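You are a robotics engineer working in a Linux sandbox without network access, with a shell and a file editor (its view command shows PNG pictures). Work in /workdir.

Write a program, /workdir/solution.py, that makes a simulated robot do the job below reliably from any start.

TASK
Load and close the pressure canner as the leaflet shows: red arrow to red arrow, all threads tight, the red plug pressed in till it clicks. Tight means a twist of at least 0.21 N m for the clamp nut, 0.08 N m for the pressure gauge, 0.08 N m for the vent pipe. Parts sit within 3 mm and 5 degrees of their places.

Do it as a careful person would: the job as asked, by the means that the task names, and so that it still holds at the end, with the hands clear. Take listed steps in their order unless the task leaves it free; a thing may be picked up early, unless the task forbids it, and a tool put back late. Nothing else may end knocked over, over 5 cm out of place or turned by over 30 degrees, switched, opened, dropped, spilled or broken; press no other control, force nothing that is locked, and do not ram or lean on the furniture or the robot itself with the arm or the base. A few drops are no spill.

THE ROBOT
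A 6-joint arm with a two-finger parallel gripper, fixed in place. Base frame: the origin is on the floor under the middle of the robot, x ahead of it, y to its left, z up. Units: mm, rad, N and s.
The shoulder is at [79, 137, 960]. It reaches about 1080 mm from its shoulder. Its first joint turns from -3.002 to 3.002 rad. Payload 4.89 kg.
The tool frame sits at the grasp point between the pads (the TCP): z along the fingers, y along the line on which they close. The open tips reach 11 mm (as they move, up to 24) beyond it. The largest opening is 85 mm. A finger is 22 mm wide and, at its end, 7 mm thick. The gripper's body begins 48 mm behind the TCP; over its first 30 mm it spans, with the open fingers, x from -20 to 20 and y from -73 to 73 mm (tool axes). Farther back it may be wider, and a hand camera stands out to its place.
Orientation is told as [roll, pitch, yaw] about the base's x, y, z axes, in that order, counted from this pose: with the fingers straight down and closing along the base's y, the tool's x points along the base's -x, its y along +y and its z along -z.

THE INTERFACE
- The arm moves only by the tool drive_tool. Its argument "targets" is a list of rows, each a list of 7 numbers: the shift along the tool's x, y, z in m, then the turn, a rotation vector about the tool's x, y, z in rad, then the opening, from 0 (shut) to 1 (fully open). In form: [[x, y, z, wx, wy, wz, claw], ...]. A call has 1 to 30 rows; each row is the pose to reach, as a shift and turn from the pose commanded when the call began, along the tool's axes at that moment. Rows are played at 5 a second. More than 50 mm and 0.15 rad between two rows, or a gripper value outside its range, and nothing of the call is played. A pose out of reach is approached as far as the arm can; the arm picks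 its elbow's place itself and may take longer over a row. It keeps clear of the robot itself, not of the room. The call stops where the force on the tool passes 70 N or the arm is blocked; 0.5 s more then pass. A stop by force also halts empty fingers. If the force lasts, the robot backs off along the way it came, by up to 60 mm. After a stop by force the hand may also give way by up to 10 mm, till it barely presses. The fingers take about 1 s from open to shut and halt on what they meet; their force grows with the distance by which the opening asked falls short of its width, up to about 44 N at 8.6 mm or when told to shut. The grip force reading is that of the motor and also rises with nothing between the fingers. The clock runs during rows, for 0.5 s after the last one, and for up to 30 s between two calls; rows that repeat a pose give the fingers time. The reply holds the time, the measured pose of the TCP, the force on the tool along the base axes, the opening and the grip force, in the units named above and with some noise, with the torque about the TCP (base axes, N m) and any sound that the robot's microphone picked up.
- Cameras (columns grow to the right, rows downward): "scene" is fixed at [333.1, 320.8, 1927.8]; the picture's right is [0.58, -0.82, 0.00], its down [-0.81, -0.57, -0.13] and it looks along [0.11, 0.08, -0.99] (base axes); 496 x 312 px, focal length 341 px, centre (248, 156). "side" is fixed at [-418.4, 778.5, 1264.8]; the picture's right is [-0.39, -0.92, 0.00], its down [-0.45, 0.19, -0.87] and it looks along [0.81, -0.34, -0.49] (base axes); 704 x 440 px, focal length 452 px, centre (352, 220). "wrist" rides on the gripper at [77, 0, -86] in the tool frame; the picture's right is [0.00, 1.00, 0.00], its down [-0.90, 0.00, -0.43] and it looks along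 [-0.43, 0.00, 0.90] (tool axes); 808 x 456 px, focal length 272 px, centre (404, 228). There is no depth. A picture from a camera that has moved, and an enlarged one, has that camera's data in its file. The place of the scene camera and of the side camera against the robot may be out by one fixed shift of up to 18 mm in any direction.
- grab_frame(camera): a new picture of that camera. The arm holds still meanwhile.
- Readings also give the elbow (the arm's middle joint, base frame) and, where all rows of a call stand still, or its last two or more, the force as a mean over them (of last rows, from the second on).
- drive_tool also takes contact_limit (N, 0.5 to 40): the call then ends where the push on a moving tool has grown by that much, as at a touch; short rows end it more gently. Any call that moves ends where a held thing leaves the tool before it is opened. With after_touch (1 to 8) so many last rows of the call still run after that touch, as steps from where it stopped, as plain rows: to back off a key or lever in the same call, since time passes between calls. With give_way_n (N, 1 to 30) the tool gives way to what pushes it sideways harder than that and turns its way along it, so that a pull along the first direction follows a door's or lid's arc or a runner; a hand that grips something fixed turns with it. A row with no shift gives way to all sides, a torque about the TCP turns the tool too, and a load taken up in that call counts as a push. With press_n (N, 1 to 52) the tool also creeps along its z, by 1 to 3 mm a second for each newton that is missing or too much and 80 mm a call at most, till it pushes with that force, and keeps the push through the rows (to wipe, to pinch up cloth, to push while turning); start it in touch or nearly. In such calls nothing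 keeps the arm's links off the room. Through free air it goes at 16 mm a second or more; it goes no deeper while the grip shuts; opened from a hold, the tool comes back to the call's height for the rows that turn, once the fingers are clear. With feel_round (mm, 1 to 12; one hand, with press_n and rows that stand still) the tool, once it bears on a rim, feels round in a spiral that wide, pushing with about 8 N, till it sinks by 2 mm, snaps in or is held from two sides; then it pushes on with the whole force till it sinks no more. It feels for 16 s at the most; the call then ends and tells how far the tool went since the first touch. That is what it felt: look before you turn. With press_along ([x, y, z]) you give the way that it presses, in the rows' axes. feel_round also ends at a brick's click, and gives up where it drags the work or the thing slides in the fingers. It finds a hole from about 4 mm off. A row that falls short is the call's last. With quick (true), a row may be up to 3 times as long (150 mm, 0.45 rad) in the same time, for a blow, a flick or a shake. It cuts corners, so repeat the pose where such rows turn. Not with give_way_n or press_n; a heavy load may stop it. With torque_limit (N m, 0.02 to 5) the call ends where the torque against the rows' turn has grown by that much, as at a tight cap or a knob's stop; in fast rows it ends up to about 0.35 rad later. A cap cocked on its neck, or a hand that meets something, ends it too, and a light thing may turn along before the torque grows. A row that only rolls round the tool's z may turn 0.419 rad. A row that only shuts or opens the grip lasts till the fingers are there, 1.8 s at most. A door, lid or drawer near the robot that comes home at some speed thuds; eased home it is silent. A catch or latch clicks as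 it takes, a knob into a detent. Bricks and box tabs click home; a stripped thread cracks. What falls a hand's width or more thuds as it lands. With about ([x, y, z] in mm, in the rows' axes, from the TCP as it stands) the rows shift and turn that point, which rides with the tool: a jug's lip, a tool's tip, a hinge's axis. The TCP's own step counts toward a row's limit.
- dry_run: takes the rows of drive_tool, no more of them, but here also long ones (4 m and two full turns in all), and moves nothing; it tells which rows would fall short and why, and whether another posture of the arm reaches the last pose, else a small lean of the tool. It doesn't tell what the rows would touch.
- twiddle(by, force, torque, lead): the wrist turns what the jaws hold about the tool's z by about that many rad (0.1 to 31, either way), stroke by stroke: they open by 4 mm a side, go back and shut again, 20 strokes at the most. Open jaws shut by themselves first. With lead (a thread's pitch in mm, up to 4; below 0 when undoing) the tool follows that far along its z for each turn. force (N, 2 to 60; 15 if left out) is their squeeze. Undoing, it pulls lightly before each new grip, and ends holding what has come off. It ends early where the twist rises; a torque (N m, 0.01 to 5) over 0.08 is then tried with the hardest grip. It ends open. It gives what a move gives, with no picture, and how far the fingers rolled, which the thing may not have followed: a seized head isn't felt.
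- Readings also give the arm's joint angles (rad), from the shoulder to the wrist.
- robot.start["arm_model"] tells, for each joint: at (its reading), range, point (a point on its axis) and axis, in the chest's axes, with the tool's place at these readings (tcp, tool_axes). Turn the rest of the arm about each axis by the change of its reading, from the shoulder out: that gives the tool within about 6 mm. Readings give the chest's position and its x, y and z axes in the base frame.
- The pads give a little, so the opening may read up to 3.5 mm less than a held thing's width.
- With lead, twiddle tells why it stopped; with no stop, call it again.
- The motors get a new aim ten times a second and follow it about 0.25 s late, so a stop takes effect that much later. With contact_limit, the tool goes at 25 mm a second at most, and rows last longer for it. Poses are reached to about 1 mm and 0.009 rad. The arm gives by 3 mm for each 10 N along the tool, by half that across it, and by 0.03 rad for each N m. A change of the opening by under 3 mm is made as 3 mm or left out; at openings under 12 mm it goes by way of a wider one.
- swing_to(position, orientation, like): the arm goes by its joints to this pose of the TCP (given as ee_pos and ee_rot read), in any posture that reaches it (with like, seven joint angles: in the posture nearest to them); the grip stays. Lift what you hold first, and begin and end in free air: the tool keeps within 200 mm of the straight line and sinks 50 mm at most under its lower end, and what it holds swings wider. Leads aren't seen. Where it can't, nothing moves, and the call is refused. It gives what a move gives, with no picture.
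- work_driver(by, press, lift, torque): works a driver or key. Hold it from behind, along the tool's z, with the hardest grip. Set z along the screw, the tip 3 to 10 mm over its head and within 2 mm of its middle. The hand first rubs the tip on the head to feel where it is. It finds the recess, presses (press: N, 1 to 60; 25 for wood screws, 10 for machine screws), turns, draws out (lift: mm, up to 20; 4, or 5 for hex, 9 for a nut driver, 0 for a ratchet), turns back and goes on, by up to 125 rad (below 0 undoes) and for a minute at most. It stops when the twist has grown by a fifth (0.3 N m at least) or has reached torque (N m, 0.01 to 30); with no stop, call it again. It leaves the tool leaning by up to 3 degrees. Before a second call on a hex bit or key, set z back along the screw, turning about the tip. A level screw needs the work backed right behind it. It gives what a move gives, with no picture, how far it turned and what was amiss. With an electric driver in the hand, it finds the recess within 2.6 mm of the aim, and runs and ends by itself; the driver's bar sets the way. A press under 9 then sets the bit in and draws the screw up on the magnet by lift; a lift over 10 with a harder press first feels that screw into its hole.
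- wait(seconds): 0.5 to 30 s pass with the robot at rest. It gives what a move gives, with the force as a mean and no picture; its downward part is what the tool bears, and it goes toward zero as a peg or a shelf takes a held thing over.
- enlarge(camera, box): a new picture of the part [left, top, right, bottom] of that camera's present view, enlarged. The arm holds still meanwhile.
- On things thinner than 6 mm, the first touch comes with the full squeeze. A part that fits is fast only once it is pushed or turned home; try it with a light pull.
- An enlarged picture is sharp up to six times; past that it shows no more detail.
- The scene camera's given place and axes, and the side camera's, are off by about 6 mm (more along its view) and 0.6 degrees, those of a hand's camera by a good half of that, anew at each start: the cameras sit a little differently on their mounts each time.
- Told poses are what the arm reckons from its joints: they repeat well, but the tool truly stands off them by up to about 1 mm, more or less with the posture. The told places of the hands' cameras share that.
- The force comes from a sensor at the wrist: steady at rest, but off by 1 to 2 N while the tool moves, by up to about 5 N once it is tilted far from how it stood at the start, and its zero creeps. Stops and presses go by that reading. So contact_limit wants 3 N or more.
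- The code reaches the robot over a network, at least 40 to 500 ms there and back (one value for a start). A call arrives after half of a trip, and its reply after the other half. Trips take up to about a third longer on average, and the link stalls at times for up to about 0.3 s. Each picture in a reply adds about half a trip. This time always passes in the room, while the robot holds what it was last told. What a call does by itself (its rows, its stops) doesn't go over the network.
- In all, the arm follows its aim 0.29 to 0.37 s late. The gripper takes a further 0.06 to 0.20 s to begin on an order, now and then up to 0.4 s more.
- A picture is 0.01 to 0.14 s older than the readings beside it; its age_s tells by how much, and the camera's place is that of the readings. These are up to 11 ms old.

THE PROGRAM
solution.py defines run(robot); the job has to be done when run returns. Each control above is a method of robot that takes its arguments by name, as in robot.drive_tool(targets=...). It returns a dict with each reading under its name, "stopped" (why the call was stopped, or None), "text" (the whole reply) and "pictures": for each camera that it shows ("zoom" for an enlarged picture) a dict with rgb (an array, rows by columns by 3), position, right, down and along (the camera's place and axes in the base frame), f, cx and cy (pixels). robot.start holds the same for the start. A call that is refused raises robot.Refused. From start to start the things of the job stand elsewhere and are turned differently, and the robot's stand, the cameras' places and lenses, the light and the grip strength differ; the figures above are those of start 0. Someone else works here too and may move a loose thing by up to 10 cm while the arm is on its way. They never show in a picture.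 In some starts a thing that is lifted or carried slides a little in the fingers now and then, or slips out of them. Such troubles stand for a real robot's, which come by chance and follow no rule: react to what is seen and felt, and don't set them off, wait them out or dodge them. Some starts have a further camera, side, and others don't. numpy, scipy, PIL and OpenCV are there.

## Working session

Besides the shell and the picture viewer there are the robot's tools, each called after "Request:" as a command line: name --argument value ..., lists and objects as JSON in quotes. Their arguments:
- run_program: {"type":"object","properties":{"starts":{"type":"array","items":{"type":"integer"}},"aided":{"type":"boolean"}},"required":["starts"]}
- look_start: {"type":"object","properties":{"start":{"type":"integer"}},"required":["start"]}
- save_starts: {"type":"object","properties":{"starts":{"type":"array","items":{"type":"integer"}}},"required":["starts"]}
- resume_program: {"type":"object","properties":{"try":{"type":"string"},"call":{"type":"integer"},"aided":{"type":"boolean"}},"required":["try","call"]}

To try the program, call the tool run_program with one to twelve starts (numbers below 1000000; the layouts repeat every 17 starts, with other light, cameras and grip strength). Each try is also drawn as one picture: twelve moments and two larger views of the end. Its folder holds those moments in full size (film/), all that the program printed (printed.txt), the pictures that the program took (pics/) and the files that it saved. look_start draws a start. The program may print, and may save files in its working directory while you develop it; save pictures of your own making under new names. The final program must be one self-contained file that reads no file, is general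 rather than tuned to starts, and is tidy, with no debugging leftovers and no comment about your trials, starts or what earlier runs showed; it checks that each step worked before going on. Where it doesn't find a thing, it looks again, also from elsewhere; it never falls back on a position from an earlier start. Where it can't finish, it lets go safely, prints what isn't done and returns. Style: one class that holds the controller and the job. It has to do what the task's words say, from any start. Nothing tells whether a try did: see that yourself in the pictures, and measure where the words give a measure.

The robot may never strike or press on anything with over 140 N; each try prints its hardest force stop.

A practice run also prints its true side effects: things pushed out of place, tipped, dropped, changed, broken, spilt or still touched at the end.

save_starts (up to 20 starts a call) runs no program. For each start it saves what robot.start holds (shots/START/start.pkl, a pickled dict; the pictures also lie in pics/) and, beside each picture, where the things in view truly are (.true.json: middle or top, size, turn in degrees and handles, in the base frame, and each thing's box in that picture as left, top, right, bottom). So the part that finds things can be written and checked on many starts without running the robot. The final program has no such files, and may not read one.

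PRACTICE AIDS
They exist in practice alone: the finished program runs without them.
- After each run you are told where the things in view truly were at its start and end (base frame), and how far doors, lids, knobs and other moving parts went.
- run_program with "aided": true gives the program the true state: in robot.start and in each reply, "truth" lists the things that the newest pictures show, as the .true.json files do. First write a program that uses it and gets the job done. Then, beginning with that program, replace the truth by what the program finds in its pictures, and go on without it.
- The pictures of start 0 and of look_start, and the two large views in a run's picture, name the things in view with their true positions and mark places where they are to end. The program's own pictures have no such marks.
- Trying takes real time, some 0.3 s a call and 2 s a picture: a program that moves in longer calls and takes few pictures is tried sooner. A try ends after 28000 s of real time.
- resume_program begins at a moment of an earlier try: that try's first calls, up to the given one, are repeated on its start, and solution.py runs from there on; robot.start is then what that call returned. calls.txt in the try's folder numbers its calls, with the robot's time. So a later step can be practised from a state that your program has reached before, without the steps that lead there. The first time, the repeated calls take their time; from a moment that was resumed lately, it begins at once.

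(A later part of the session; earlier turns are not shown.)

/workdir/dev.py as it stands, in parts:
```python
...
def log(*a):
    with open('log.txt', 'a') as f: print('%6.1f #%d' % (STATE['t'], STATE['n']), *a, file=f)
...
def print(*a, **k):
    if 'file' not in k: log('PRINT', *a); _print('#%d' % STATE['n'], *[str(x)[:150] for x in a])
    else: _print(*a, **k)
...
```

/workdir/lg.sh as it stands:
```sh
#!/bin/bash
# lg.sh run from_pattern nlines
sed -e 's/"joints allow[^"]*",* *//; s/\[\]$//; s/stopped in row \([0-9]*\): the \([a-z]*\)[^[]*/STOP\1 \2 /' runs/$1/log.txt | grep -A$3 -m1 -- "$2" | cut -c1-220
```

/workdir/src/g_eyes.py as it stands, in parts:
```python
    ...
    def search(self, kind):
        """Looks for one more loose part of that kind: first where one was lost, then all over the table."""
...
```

Request:
run_program --starts '[0,7,9,10,11,13]' --aided true

```text
start 0: the program ran to its end; ended at 1878 s after 1057 calls; force stops 0; side effects: none; picture: runs/010_start0/film.png
truly, at the start (base frame, mm): canner pot middle [514.0, 494.0, 800.0], turned -44.0 degrees; jar rack middle [725.0, 346.0, 779.0], turned -51.0 degrees; small relish jar middle [464.0, 281.0, 770.0], turned -38.0 degrees; small relish jar middle [606.0, 156.0, 770.0], turned 6.0 degrees; small relish jar middle [668.0, 89.0, 770.0], turned -95.0 degrees; small relish jar middle [796.0, 49.0, 770.0], turned -3.0 degrees; canner lid middle [291.0, 680.0, 761.0], turned -49.0 degrees; regulator weight middle [574.0, 697.0, 748.0], turned -154.0 degrees; clamp nut middle [48.0, 745.0, 743.0], turned 107.0 degrees; clamp nut middle [223.0, 535.0, 743.0], turned 115.0 degrees; clamp nut middle [286.0, 451.0, 743.0], turned -170.0 degrees; clamp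 nut middle [420.0, 366.0, 743.0], turned 88.0 degrees; pressure gauge middle [926.0, 250.0, 756.0], turned 148.0 degrees; vent pipe middle [732.0, 152.0, 745.0], turned -130.0 degrees; safety plug middle [638.0, 246.0, 746.0], turned 5.0 degrees
truly, at the end (base frame, mm): canner pot middle [512.0, 494.0, 800.0], turned -46.0 degrees; jar rack middle [522.0, 502.0, 785.0], turned -47.0 degrees; small relish jar middle [525.0, 555.0, 781.0], turned 27.0 degrees; small relish jar middle [470.0, 504.0, 781.0], turned -18.0 degrees; small relish jar middle [574.0, 501.0, 781.0], turned -85.0 degrees; small relish jar middle [522.0, 450.0, 781.0], turned 107.0 degrees; canner lid middle [521.0, 502.0, 859.0], turned -46.0 degrees; regulator weight middle [471.0, 710.0, 748.0], turned -100.0 degrees; clamp nut middle [518.0, 383.0, 858.0], turned 27.0 degrees; clamp nut middle [524.0, 621.0, 858.0], turned 71.0 degrees; clamp nut middle [402.0, 505.0, 858.0], turned -172.0 degrees; clamp nut middle [640.0, 499.0, 858.0], turned -4.0 degrees; pressure gauge middle [568.0, 546.0, 879.0], turned 174.0 degrees; vent pipe middle [537.0, 440.0, 880.0], turned -143.0 degrees; safety plug middle [460.0, 520.0, 868.0], turned 41.0 degrees; leaflet middle [804.0, 699.0, 868.0], turned -49.0 degrees
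#671 Trying again: the weight does not go into its place.
#684 Trying again: the weight does not go into its place.
#697 Trying again: the weight does not go into its place.
#710 Trying again: the weight does not go into its place.
#723 Trying again: the weight does not go into its place.
#736 Trying again: the weight does not go into its place.
#749 Trying again: the weight does not go into its place.
#762 Trying again: the weight does not go into its place.
#775 Trying again: the weight does not go into its place.
#788 Trying again: the weight does not go into its place.
#788 Stopped: the weight could not be fitted. Not fitted: weight.
#797 strip test

start 7: the program ran to its end; ended at 182 s after 79 calls; force stops 0; side effects: none; picture: runs/010_start7/film.png
truly, at the start (base frame, mm): canner pot middle [622.0, 565.0, 800.0], turned -48.0 degrees; jar rack middle [821.0, 380.0, 779.0], turned 121.0 degrees; small relish jar middle [578.0, 356.0, 770.0], turned 42.0 degrees; small relish jar middle [598.0, 266.0, 770.0], turned 33.0 degrees; small relish jar middle [705.0, 226.0, 770.0], turned 123.0 degrees; small relish jar middle [913.0, 94.0, 770.0], turned -135.0 degrees; canner lid middle [378.0, 714.0, 761.0], turned -46.0 degrees; regulator weight middle [516.0, 320.0, 748.0], turned -176.0 degrees; clamp nut middle [275.0, 860.0, 743.0], turned -114.0 degrees; clamp nut middle [154.0, 791.0, 743.0], turned -176.0 degrees; clamp nut middle [206.0, 663.0, 743.0], turned -120.0 degrees; clamp nut middle [502.0, 424.0, 743.0], turned -118.0 degrees; pressure gauge middle [978.0, 207.0, 756.0], turned 75.0 degrees; vent pipe middle [1020.0, 263.0, 745.0], turned 81.0 degrees; safety plug middle [643.0, 310.0, 746.0], turned 138.0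 degrees
truly, at the end (base frame, mm): canner pot middle [622.0, 565.0, 800.0], turned -48.0 degrees; jar rack middle [821.0, 380.0, 779.0], turned 121.0 degrees; small relish jar middle [578.0, 356.0, 770.0], turned 42.0 degrees; small relish jar middle [598.0, 266.0, 770.0], turned 33.0 degrees; small relish jar middle [705.0, 226.0, 770.0], turned 123.0 degrees; small relish jar middle [913.0, 94.0, 770.0], turned -135.0 degrees; canner lid middle [378.0, 714.0, 761.0], turned -46.0 degrees; regulator weight middle [516.0, 320.0, 748.0], turned -176.0 degrees; clamp nut middle [275.0, 860.0, 743.0], turned -114.0 degrees; clamp nut middle [154.0, 791.0, 743.0], turned -176.0 degrees; clamp nut middle [206.0, 663.0, 743.0], turned -120.0 degrees; clamp nut middle [502.0, 424.0, 743.0], turned -118.0 degrees; pressure gauge middle [978.0, 207.0, 756.0], turned 75.0 degrees; vent pipe middle [1020.0, 263.0, 745.0], turned 81.0 degrees; safety plug middle [643.0, 310.0, 746.0], turned 138.0 degrees; fittings holder middle [887.0, 237.0, 745.0], turned -45.0 degrees
#33 Looking again: the views of the pot do not agree.
#63 Looking again: the views of the pot do not agree.
#78 Stopped: the pot is not to be found. Not fitted: rack, jar, jar, jar, jar, lid, nut, nut, nut, nut, pipe, gauge, plug, weight.

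start 9: the program ran to its end; ended at 1777 s after 823 calls; force stops 0; side effects: none; picture: runs/010_start9/film.png
truly, at the start (base frame, mm): canner pot middle [553.0, 611.0, 800.0], turned -128.0 degrees; jar rack middle [807.0, 468.0, 779.0], turned -60.0 degrees; small relish jar middle [565.0, 332.0, 770.0], turned -144.0 degrees; small relish jar middle [653.0, 364.0, 770.0], turned 140.0 degrees; small relish jar middle [781.0, 187.0, 770.0], turned 169.0 degrees; small relish jar middle [955.0, 268.0, 770.0], turned -164.0 degrees; canner lid middle [306.0, 861.0, 761.0], turned -122.0 degrees; regulator weight middle [418.0, 477.0, 748.0], turned 55.0 degrees; clamp nut middle [520.0, 812.0, 743.0], turned -140.0 degrees; clamp nut middle [160.0, 728.0, 743.0], turned -27.0 degrees; clamp nut middle [74.0, 792.0, 743.0], turned 75.0 degrees; clamp nut middle [234.0, 662.0, 743.0], turned -115.0 degrees; pressure gauge middle [1012.0, 387.0, 756.0], turned 0.0 degrees; vent pipe middle [608.0, 240.0, 745.0], turned 23.0 degrees; safety plug middle [704.0, 259.0, 746.0], turned -118.0 degrees
truly, at the end (base frame, mm): canner pot middle [551.0, 609.0, 800.0], turned -128.0 degrees; jar rack middle [560.0, 601.0, 785.0], turned -38.0 degrees; small relish jar middle [510.0, 595.0, 781.0], turned 20.0 degrees; small relish jar middle [567.0, 550.0, 781.0], turned 35.0 degrees; small relish jar middle [554.0, 653.0, 781.0], turned -102.0 degrees; small relish jar middle [612.0, 608.0, 781.0], turned -164.0 degrees; canner lid middle [560.0, 602.0, 859.0], turned -128.0 degrees; regulator weight middle [336.0, 560.0, 748.0], turned 63.0 degrees; clamp nut middle [442.0, 587.0, 858.0], turned -163.0 degrees; clamp nut middle [575.0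, 484.0, 858.0], turned -132.0 degrees; clamp nut middle [545.0, 720.0, 858.0], turned 16.0 degrees; clamp nut middle [678.0, 617.0, 858.0], turned -176.0 degrees; pressure gauge middle [611.0, 563.0, 879.0], turned 6.0 degrees; vent pipe middle [501.0, 578.0, 880.0], turned -135.0 degrees; safety plug middle [569.0, 666.0, 868.0], turned -88.0 degrees
#697 Trying again: the weight does not go into its place.
#710 Trying again: the weight does not go into its place.
#723 Trying again: the weight does not go into its place.
#736 Trying again: the weight does not go into its place.
#749 Trying again: the weight does not go into its place.
#762 Trying again: the weight does not go into its place.
#775 Trying again: the weight does not go into its place.
#788 Trying again: the weight does not go into its place.
#801 Trying again: the weight does not go into its place.
#814 Trying again: the weight does not go into its place.
#814 Stopped: the weight could not be fitted. Not fitted: weight.

start 10: the program ran to its end; ended at 1420 s after 674 calls; force stops 0; side effects: none; picture: runs/010_start10/film.png
truly, at the start (base frame, mm): canner pot middle [554.0, 568.0, 800.0], turned -41.0 degrees; jar rack middle [803.0, 386.0, 779.0], turned -47.0 degrees; small relish jar middle [664.0, 285.0, 770.0], turned 156.0 degrees; small relish jar middle [784.0, 214.0, 770.0], turned 136.0 degrees; small relish jar middle [890.0, 137.0, 770.0], turned -151.0 degrees; small relish jar middle [1044.0, 250.0, 770.0], turned 118.0 degrees; canner lid middle [398.0, 813.0, 761.0], turned 126.0 degrees; regulator weight middle [733.0, 626.0, 748.0], turned -30.0 degrees; clamp nut middle [291.0, 653.0, 743.0], turned 128.0 degrees; clamp nut middle [454.0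, 411.0, 743.0], turned -41.0 degrees; clamp nut middle [227.0, 709.0, 743.0], turned 72.0 degrees; clamp nut middle [338.0, 528.0, 743.0], turned 101.0 degrees; pressure gauge middle [955.0, 338.0, 768.0], turned -38.0 degrees; vent pipe middle [1019.0, 357.0, 745.0], turned 95.0 degrees; safety plug middle [914.0, 221.0, 746.0], turned -3.0 degrees
truly, at the end (base frame, mm): canner pot middle [554.0, 568.0, 800.0], turned -41.0 degrees; jar rack middle [562.0, 576.0, 785.0], turned -41.0 degrees; small relish jar middle [565.0, 525.0, 781.0], turned 62.0 degrees; small relish jar middle [510.0, 572.0, 781.0], turned 147.0 degrees; small relish jar middle [559.0, 628.0, 781.0], turned -64.0 degrees; small relish jar middle [614.0, 580.0, 781.0], turned 114.0 degrees; canner lid middle [561.0, 577.0, 859.0], turned -41.0 degrees; regulator weight middle [733.0, 626.0, 748.0], turned -30.0 degrees; clamp nut middle [443.0, 569.0, 858.0], turned 92.0 degrees; clamp nut middle [569.0, 458.0, 858.0], turned -71.0 degrees; clamp nut middle [680.0, 584.0, 858.0], turned -35.0 degrees; clamp nut middle [554.0, 695.0, 858.0], turned 67.0 degrees; pressure gauge middle [955.0, 338.0, 768.0], turned -38.0 degrees; vent pipe middle [1019.0, 357.0, 745.0], turned 95.0 degrees; fittings holder middle [918.0, 290.0, 745.0], turned -38.0 degrees
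#520 Trying again: the pipe has been moved.
#537 Trying again: the pipe has been moved.
#554 Trying again: the pipe has been moved.
#571 Trying again: the pipe has been moved.
#588 Trying again: the pipe has been moved.
#605 Trying again: the pipe has been moved.
#622 Trying again: the pipe has been moved.
#639 Trying again: the pipe has been moved.
#656 Trying again: the pipe has been moved.
#673 Trying again: the pipe has been moved.
#673 Stopped: the pipe could not be fitted. Not fitted: pipe, gauge, plug, weight.

start 11: the program ran to its end; ended at 1994 s after 897 calls; force stops 0; side effects: none; picture: runs/010_start11/film.png
truly, at the start (base frame, mm): canner pot middle [467.0, 535.0, 800.0], turned -42.0 degrees; jar rack middle [701.0, 340.0, 779.0], turned -40.0 degrees; small relish jar middle [529.0, 303.0, 770.0], turned -60.0 degrees; small relish jar middle [638.0, 202.0, 770.0], turned -51.0 degrees; small relish jar middle [713.0, 123.0, 770.0], turned -52.0 degrees; small relish jar middle [901.0, 113.0, 770.0], turned -132.0 degrees; canner lid middle [290.0, 823.0, 761.0], turned 120.0 degrees; regulator weight middle [343.0, 419.0, 748.0], turned -34.0 degrees; clamp nut middle [226.0, 557.0, 743.0], turned -67.0 degrees; clamp nut middle [154.0, 569.0, 743.0], turned -179.0 degrees; clamp nut middle [114.0, 631.0, 743.0], turned 40.0 degrees; clamp nut middle [281.0, 447.0, 743.0], turned -16.0 degrees; pressure gauge middle [987.0, 349.0, 751.0], turned 102.0 degrees; vent pipe middle [804.0, 433.0, 745.0], turned 112.0 degrees; safety plug middle [535.0, 154.0, 746.0], turned 136.0 degrees
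truly, at the end (base frame, mm): canner pot middle [466.0, 535.0, 800.0], turned -42.0 degrees; jar rack middle [474.0, 544.0, 785.0], turned -42.0 degrees; small relish jar middle [471.0, 596.0, 781.0], turned 11.0 degrees; small relish jar middle [478.0, 493.0, 781.0], turned -145.0 degrees; small relish jar middle [525.0, 547.0, 781.0], turned -42.0 degrees; small relish jar middle [423.0, 541.0, 781.0], turned 59.0 degrees; canner lid middle [474.0, 543.0, 859.0], turned -42.0 degrees; regulator weight middle [343.0, 419.0, 748.0], turned -34.0 degrees; clamp nut middle [226.0, 557.0, 743.0], turned -67.0 degrees; clamp nut middle [467.0, 662.0, 858.0], turned 138.0 degrees; clamp nut middle [355.0, 537.0, 858.0], turned 3.0 degrees; clamp nut middle [592.0, 550.0, 858.0], turned -95.0 degrees; pressure gauge middle [987.0, 349.0, 751.0], turned 102.0 degrees; vent pipe middle [804.0, 433.0, 745.0], turned 112.0 degrees; safety plug middle [535.0, 154.0, 746.0], turned 136.0 degrees; fittings holder middle [889.0, 288.0, 745.0], turned -51.0 degrees
#473 Trying again: the nut is not to be found.
#524 Trying again: the nut is not to be found.
#575 Trying again: the nut is not to be found.
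#620 Trying again: the nut is not to be found.
#666 Trying again: the nut is not to be found.
#711 Trying again: the nut is not to be found.
#755 Trying again: the nut is not to be found.
#799 Trying again: the nut is not to be found.
#847 Trying again: the nut is not to be found.
#896 Trying again: the nut is not to be found.
#896 Stopped: the nut could not be fitted. Not fitted: nut, pipe, gauge, plug, weight.

start 13: the program ran to its end; ended at 1943 s after 1074 calls; force stops 0; side effects: none; picture: runs/010_start13/film.png
truly, at the start (base frame, mm): canner pot middle [543.0, 582.0, 800.0], turned -139.0 degrees; jar rack middle [759.0, 453.0, 779.0], turned -140.0 degrees; small relish jar middle [526.0, 316.0, 770.0], turned -107.0 degrees; small relish jar middle [667.0, 321.0, 770.0], turned -52.0 degrees; small relish jar middle [796.0, 108.0, 770.0], turned 14.0 degrees; small relish jar middle [619.0, 236.0, 770.0], turned -72.0 degrees; canner lid middle [353.0, 759.0, 761.0], turned -51.0 degrees; regulator weight middle [398.0, 396.0, 748.0], turned -105.0 degrees; clamp nut middle [232.0, 639.0, 743.0], turned 97.0 degrees; clamp nut middle [175.0, 599.0, 743.0], turned -70.0 degrees; clamp nut middle [313.0, 526.0, 743.0], turned 158.0 degrees; clamp nut middle [191.0, 837.0, 743.0], turned 8.0 degrees; pressure gauge middle [971.0, 298.0, 756.0], turned -157.0 degrees; vent pipe middle [640.0, 117.0, 745.0], turned -158.0 degrees; safety plug middle [834.0, 196.0, 746.0], turned 76.0 degrees
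truly, at the end (base frame, mm): canner pot middle [543.0, 581.0, 800.0], turned -140.0 degrees; jar rack middle [551.0, 572.0, 785.0], turned -140.0 degrees; small relish jar middle [500.0, 576.0, 781.0], turned -120.0 degrees; small relish jar middle [602.0, 568.0, 781.0], turned -81.0 degrees; small relish jar middle [556.0, 624.0, 781.0], turned 109.0 degrees; small relish jar middle [547.0, 521.0, 781.0], turned -174.0 degrees; canner lid middle [551.0, 572.0, 859.0], turned -140.0 degrees; regulator weight middle [456.0, 365.0, 748.0], turned -114.0 degrees; clamp nut middle [432.0, 582.0, 858.0], turned 51.0 degrees; clamp nut middle [561.0, 690.0, 858.0], turned -141.0 degrees; clamp nut middle [540.0, 453.0, 858.0], turned 69.0 degrees; clamp nut middle [669.0, 561.0, 858.0], turned -61.0 degrees; pressure gauge middle [592.0, 523.0, 879.0], turned -97.0 degrees; vent pipe middle [488.0, 562.0, 880.0], turned 107.0 degrees; safety plug middle [573.0, 632.0, 868.0], turned 169.0 degrees; leaflet middle [797.0, 728.0, 868.0], turned -48.0 degrees
#687 Trying again: the weight does not go into its place.
#700 Trying again: the weight does not go into its place.
#713 Trying again: the weight does not go into its place.
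#726 Trying again: the weight does not go into its place.
#739 Trying again: the weight does not go into its place.
#752 Trying again: the weight does not go into its place.
#765 Trying again: the weight does not go into its place.
#778 Trying again: the weight does not go into its place.
#791 Trying again: the weight does not go into its place.
#804 Trying again: the weight does not go into its place.
#804 Stopped: the weight could not be fitted. Not fitted: weight.
#813 strip test
```

```bash
cd /workdir; sort -k2 -n /tmp/mem.log | tail -1; tail -qn1 runs/010*/log.txt; grep -h STRIP runs/010_start{0,13}/log.txt | cut -c1-700; ./lg.sh 010_start9 "install weight" 14 | cut -c1-200
```

```text
21:01:25 2327
1878.3 #1057 end cpu 96.619836452 MB 404
1420.2 #674 end cpu 106.535882124 MB 380
1994.2 #897 end cpu 283.405135732 MB 393
1942.9 #1074 end cpu 95.77999838 MB 366
 182.0 #79 end cpu 28.89206019 MB 441
1776.8 #823 end cpu 94.538670187 MB 375
1691.2 #881 STRIP nut zero 0.03 | -41 -27 -7 -40 -83(-0.37,30.8) -76 -64 -53 -40 -30(-0.79,31.6) -19 -30 -70 -72 -62(-1.17,31.6) -52 | 41 29 9 50 87(-0.91,30.8) 74 62 49 40 28(-0.48,31.2) 10 54 83 68 | 58 67 52 63 53(-0.05,31.6) 46 48 48 41 35(0.08,31.6) 35 32 25 17 19(0.21,30.8) 4 15 25 43 58(0.32,30.4) 75 76 88 74 73(0.44,31.2) 71 65 59 61 65(0.57,31.6) 53 54 53 41 41(0.70,31.6) 40 37 32 23 27(0.84,31.2) 16 12 7 29 37(0.96,30.4) 55 70 72 86 82(1.07,30.8)
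1783.8 #968 STRIP nut zero 0.03 | -2 0 -2 -1 0(-0.40,31.6) -1 -2 -2 -2 -1(-0.80,31.6) 0 0 -2 -2 -2(-1.19,31.6) -1 | 6 4 5 4 3(-0.88,31.6) 4 6 7 8 5(-0.48,31.6) 5 5 8 6 | 5 7 9 9 9(-0.04,31.6) 9 19 47 42 39(0.08,31.6) 36 31 26 23 9(0.22,30.8) 14 22 37 57 69(0.32,30.4) 82 89 80 73 75(0.44,31.2) 73 69 64 60 58(0.57,31.6) 54 50 46 44 40(0.70,31.6) 35 32 27 24 21(0.83,30.8) 12 25 37 53 62(0.94,30.4) 80 92 88 78 78(1.07,31.2)
1873.2 #1054 STRIP gauge zero 0.01 | -12 -13 -11 -7 -4(-0.39,44.9) -1 -1 0 -2 0(-0.79,44.9) 0 -1 2 1 0(-1.19,44.9) -1 | 3 3 3 3 4(-0.88,44.9) 3 4 5 2 5(-0.48,44.9) 4 11 12 14 | 15 17 16 18 17(-0.04,44.9) 19 36 73 78 91(0.06,44.5) 98 107 115 100 94(0.18,44.9) 91 85 81 63 66(0.32,44.9) 74 81 94 100 110(0.43,44.9) 119 101 95 89 85(0.57,44.9) 83 63 69 73 86(0.69,44.5) 99 109 116 114 98(0.81,44.9) 94 90 86 64 65(0.94,44.9) 70 77 90 97 110(1.05,44.5)
1748.6 #897 STRIP nut zero 0.04 | -33 -21 0 -33 -68(-0.37,30.8) -56 -42 -41 -27 -19(-0.79,31.2) -5 -31 -71 -61 -55(-1.18,31.6) -44 | 35 22 7 51 72(-0.90,30.8) 63 54 40 30 24(-0.49,31.2) 7 48 82 54 | 64 55 57 52 50(-0.05,31.6) 43 43 41 8 35(0.08,31.6) 31 27 18 19 14(0.21,30.8) 6 5 24 47 54(0.33,30.4) 57 75 72 66 66(0.44,31.2) 49 59 55 43 43(0.58,31.6) 48 42 42 42 34(0.71,31.6) 29 30 27 20 17(0.83,31.2) 16 5 8 25 33(0.95,30.4) 48 55 75 71 66(1.07,30.8)
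1846.0 #985 STRIP nut zero 0.04 | -25 -17 -3 -35 -34(-0.39,30.4) -25 -18 -15 -10 -4(-0.79,30.4) -2 -2 -2 -2 -2(-1.20,30.4) -1 | 4 5 5 4 7(-0.88,30.0) 9 11 15 24 34(-0.49,30.0) 38 49 55 68 | 65 74 76 77 54(-0.05,30.8) 70 66 71 64 59(0.07,31.2) 56 55 49 48 48(0.20,31.6) 37 39 32 39 26(0.33,31.6) 27 26 22 17 19(0.46,31.2) 9 6 21 28 48(0.57,30.4) 54 74 81 72 63(0.69,30.8) 69 62 63 63 51(0.82,31.6) 51 49 46 47 44(0.95,31.6) 33 34 31 32 22(1.08,31.6)
1937.3 #1071 STRIP gauge zero 0.03 | -12 -10 -6 -5 -3(-0.40,44.9) 0 0 0 0 1(-0.79,44.9) 0 1 0 1 1(-1.19,44.9) 1 | 2 5 5 5 4(-0.88,44.9) 4 4 3 4 3(-0.48,44.9) 7 10 13 15 | 17 17 17 15 17(-0.04,44.9) 17 38 81 77 70(0.07,44.9) 49 58 66 74 83(0.19,44.4) 87 97 105 85 84(0.31,44.9) 78 73 66 54 61(0.45,44.4) 66 76 87 95 97(0.56,44.9) 92 84 82 74 70(0.70,44.9) 48 54 64 68 78(0.82,44.4) 89 87 106 86 82(0.94,44.9) 79 74 68 50 60(1.07,44.4)
1439.7 #674 ==== install weight 0
1448.9 #679 register weight 0.78 [418 477 735] t0 ERR [0.2 0.5 0.3] tilt 0/0 yaw 0/55
1448.9 #679 plan lean 0 tilt 0 roll 0.0 w 32 open 54 at [ 0.   0.  29.6]
1454.7 #682 pregrasp sup 0.87 d [-0.4 -0.2  0.1] tilt 0.0 dyaw 0.0 col 0.98 ERR [-0.1  0.3  0.5] tilt 0/0 yaw 0/55
1459.9 #684    drive 8 {'contact_limit': 6} p [418.2, 477.6, 764.8] F [-0.2, -0.7, 1.0] Mz 0.0 w 53.2 q6 0.051  
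1461.8 #685 picked w 32.8
1471.3 #690 refit None True sup 0.83 d [ 0.  -0.2 -0.2] tilt 0.0 dyaw -0.1 ERR [-0.2  0.2 -0.7] tilt 0/0 yaw -128/-129
1471.3 #690 refit lid True sup 0.81 d [ 0. -0.  0.] tilt 0.0 dyaw 0.0 ERR [ 0.1  0.  -0.6] tilt 0/0 yaw -128/-129
1476.7 #693 hold sup 0.94 d [0.  0.3 5.5] tilt 0.7 dyaw -0.0 moved [ 0.   0.3 -0.4] ERR [-0.6 -0.1 -0.2] tilt 0/0 yaw 0/54
1476.7 #693 refit None True sup 0.77 d [-0.  0. -0.] tilt 0.0 dyaw -0.0 ERR [-0.3  0.2 -0.7] tilt 0/0 yaw -128/-129
1482.9 #695    drive 16 {'contact_limit': 6} p [503.2, 580.9, 914.0] F [-0.7, -1.0, 1.6] Mz 0.0 w 32.8 q6 0.101 STOP14 force 
1482.9 #695    height over seat 4.2 off [ 0.21 -0.04]
1488.4 #696    drive 3 {'press_n': 9, 'feel_round': 3} p [502.3, 579.4, 914.1] F [0.2, 1.0, 2.3] Mz -0.01 w 32.8 q6 0.098 stopped in row 3: it sank and bears again, or is held from two sides; the comm
1488.4 #696    height over seat 4.3 off [-0.54 -1.18]
1488.4 #696    height over seat 4.3 off [-0.54 -1.18]
```

```bash
cd /workdir && cat > tw.py <<'E'
import re,sys
for run in sys.argv[1:]:
    print(run); line=''; w=0; tot=0; q=0
    for l in list(open(f'runs/{run}/log.txt'))+['==== install x']:
        if 'strip test' in l: break
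        if '==== install' in l:
            if '|' in line: print(line)
            line=l.split('install')[1].strip()+': '; w=0
        if ' tighten ' in l: line+=' <%s %s>'%(l.split()[3][0],l.split()[-1][:4])
        m=re.search(r"drive (\d+) (\{.*?\}) p \[.*?, .*?, (.*?)\] F (\[.*?\]) Mz (\S+) w (\S+) q6 (\S+)",l)
        if m:
            if 'torque' in m[2]: line+=' |%.1f:%d%s'%(float(m[7]),round(100*float(m[5])),'!' if 'stopped' in l else '') if 'stopped' in l else '|'
            elif m[1]=='1':
                line+=' %d'%round(100*float(m[5]))
                if abs(float(m[6])-w)>0.2: w=float(m[6]); line+='(%.1f)'%w
E
python tw.py 010_start{0,9,10,11,13} | cut -c1-260
```

```text
010_start0
nut 0: |||||| |1.3:-16! 18(31.6) 22 21 28 27 32 25 33 39 34 24(31.2) 8(30.8) <F 0.21> |-2.7:2! 49(30.4) 52 <T 0.35>
nut 1: |||||| |0.0:-11! 12(31.6) 13 14 17 15 11 16 15 22 22 22 40 <T 0.34>
nut 2: |||||| |1.4:-5! 6(30.0) 11 17 23 29 42 48(30.4) 55 <T 0.37>
nut 3: |||||| |1.3:-2! 7(30.4) 10 12 23 29 39 43 59 <T 0.37>
pipe 0: ||| |0.3:-3! 15(20.8) 14 74(21.2) <T 0.70>
gauge 0: ||| |0.9:-3! 9(44.9) 16 17 16 108 <T 0.95>
010_start9
nut 0: |||||| |1.8:-14! 18(31.6) 25 28 31 30 36 34 38 46 42 29(31.3) 6(30.8) <F 0.16> |-2.2:-50! 58(30.4) <T 0.39>
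nut 1: |||||| |0.3:-12! 8(31.6) 11 11 13 11 15 11 18 18 23 29 35 38 50 46 17 27(31.3) 11(30.8) 48(29.9) 64(30.4) <T 0.39>
nut 2: |||||| |1.2:-4! 5(30.8) 11 13(30.4) 20 27 34 42(29.9) 49(30.4) 57 <T 0.38>
nut 3: |||||| |1.2:-7! 10(31.3) 15 23 19(30.4) 31 38 44(29.9) 54(30.4) <T 0.35>
pipe 0: ||| |0.4:-10! 12(20.7) 43 <T 0.42>
gauge 0: ||| |0.5:-1! 6(44.4) 9 11 14 <T 0.13>
010_start10
nut 0: |||||| |1.2:-1! 10(30.4) 12 12 14 16 25 25 28 31 36(30.0) 32(30.4) 30 39 47 54 51 58 <T 0.39>
nut 1: |||||| |0.1:-7! 14(31.5) 7 17 15 17 14 16 17 19 17 18 23 24 21 15(31.2) 10(30.4) <F 0.39> |-2.3:-21! 29 39(30.0) 48(30.4) 56 <T 0.36>
nut 2: |||||| |1.5:3! 3(30.4) 11 14 19 25 36 43 55 57 <T 0.39>
nut 3: |||||| |1.4:-19! 29(30.4) 38(30.0) 50(30.4) 52 66 <T 0.44>
010_start11
nut 0: |||||| |2.0:-4! 7(30.7) 14(30.4) 19 19 23 23 30 34 38(30.1) 38(30.4) 33 41 46 52 56 <T 0.35>
nut 1: |||||| |0.5:-14! 16(31.6) 17 16 20 21 24 25 35 26 19(31.3) 8(30.7) <F 0.30> |-2.3:-10! 49 <T 0.40>
nut 2: |||||| |1.7:-5! 3(30.4) 8 12 19 23 33 41 54 59 <T 0.37>
010_start13
nut 0: |||||| |1.3:-9! 16(31.6) 19 17 22 31 31 36 29 17(31.2) 6(30.8) <F 0.22> |-2.2:-23! 33(30.0) 40 45(30.4) 54 <T 0.33>
nut 1: |||||| |0.5:-12! 11(31.6) 14 18 16 18 22 24 27 30 36 26 17(31.2) 12(30.4) 46 49 60 <T 0.44>
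nut 2: |||||| |1.7:-5! -2(30.4) 8 12 19 28 34(30.0) 43(30.4) 53 <T 0.39>
nut 3: |||||| |1.3:0! 4(30.4) 4 11 15 25 33 44 <T 0.32>
pipe 0: || |0.8:2! 1(20.8) 1 0 1 0 2 2 2 <F 0.32> |1.3:-13! 8 14 65(21.1) <T 0.61>
gauge 0: ||| |1.0:-7! 9(44.9) 12 14 14 59 <T 0.56>
```

```bash
cd /workdir && ls && wc -l src/* && cat build.py
```

```text
build.py
cal.pkl
dev.py
dims.py
dims2.py
dims3.py
leaf.py
lg.sh
lib.py
lib2.py
load.py
m.py
mont.py
motion.py
pics
runs
shots
solution.py
src
start0
sub.py
t_bias.py
t_cal.py
t_col.py
t_det.py
t_plan.py
t_prof.py
t_x.py
tri.py
truths.py
tw.py
v
x_strip.py
   11 src/0_head.py
   75 src/a_geometry.py
  101 src/b_shapes.py
  125 src/c_parts.py
  136 src/d_vision.py
  188 src/e_detect.py
  184 src/f_arm.py
  248 src/g_eyes.py
  357 src/h_job.py
 1425 total
# usage: build.py [dev [extra.py]]   -> solution.py
import glob,sys
s=''.join(open(f).read() for f in sorted(glob.glob('/workdir/src/*.py')))
if len(sys.argv)>1:
    s+='\nKEEP = True\n'+open('/workdir/dev.py').read()+''.join(open(f).read() for f in sys.argv[2:])
open('/workdir/solution.py','w').write(s); compile(s,'solution.py','exec')
```

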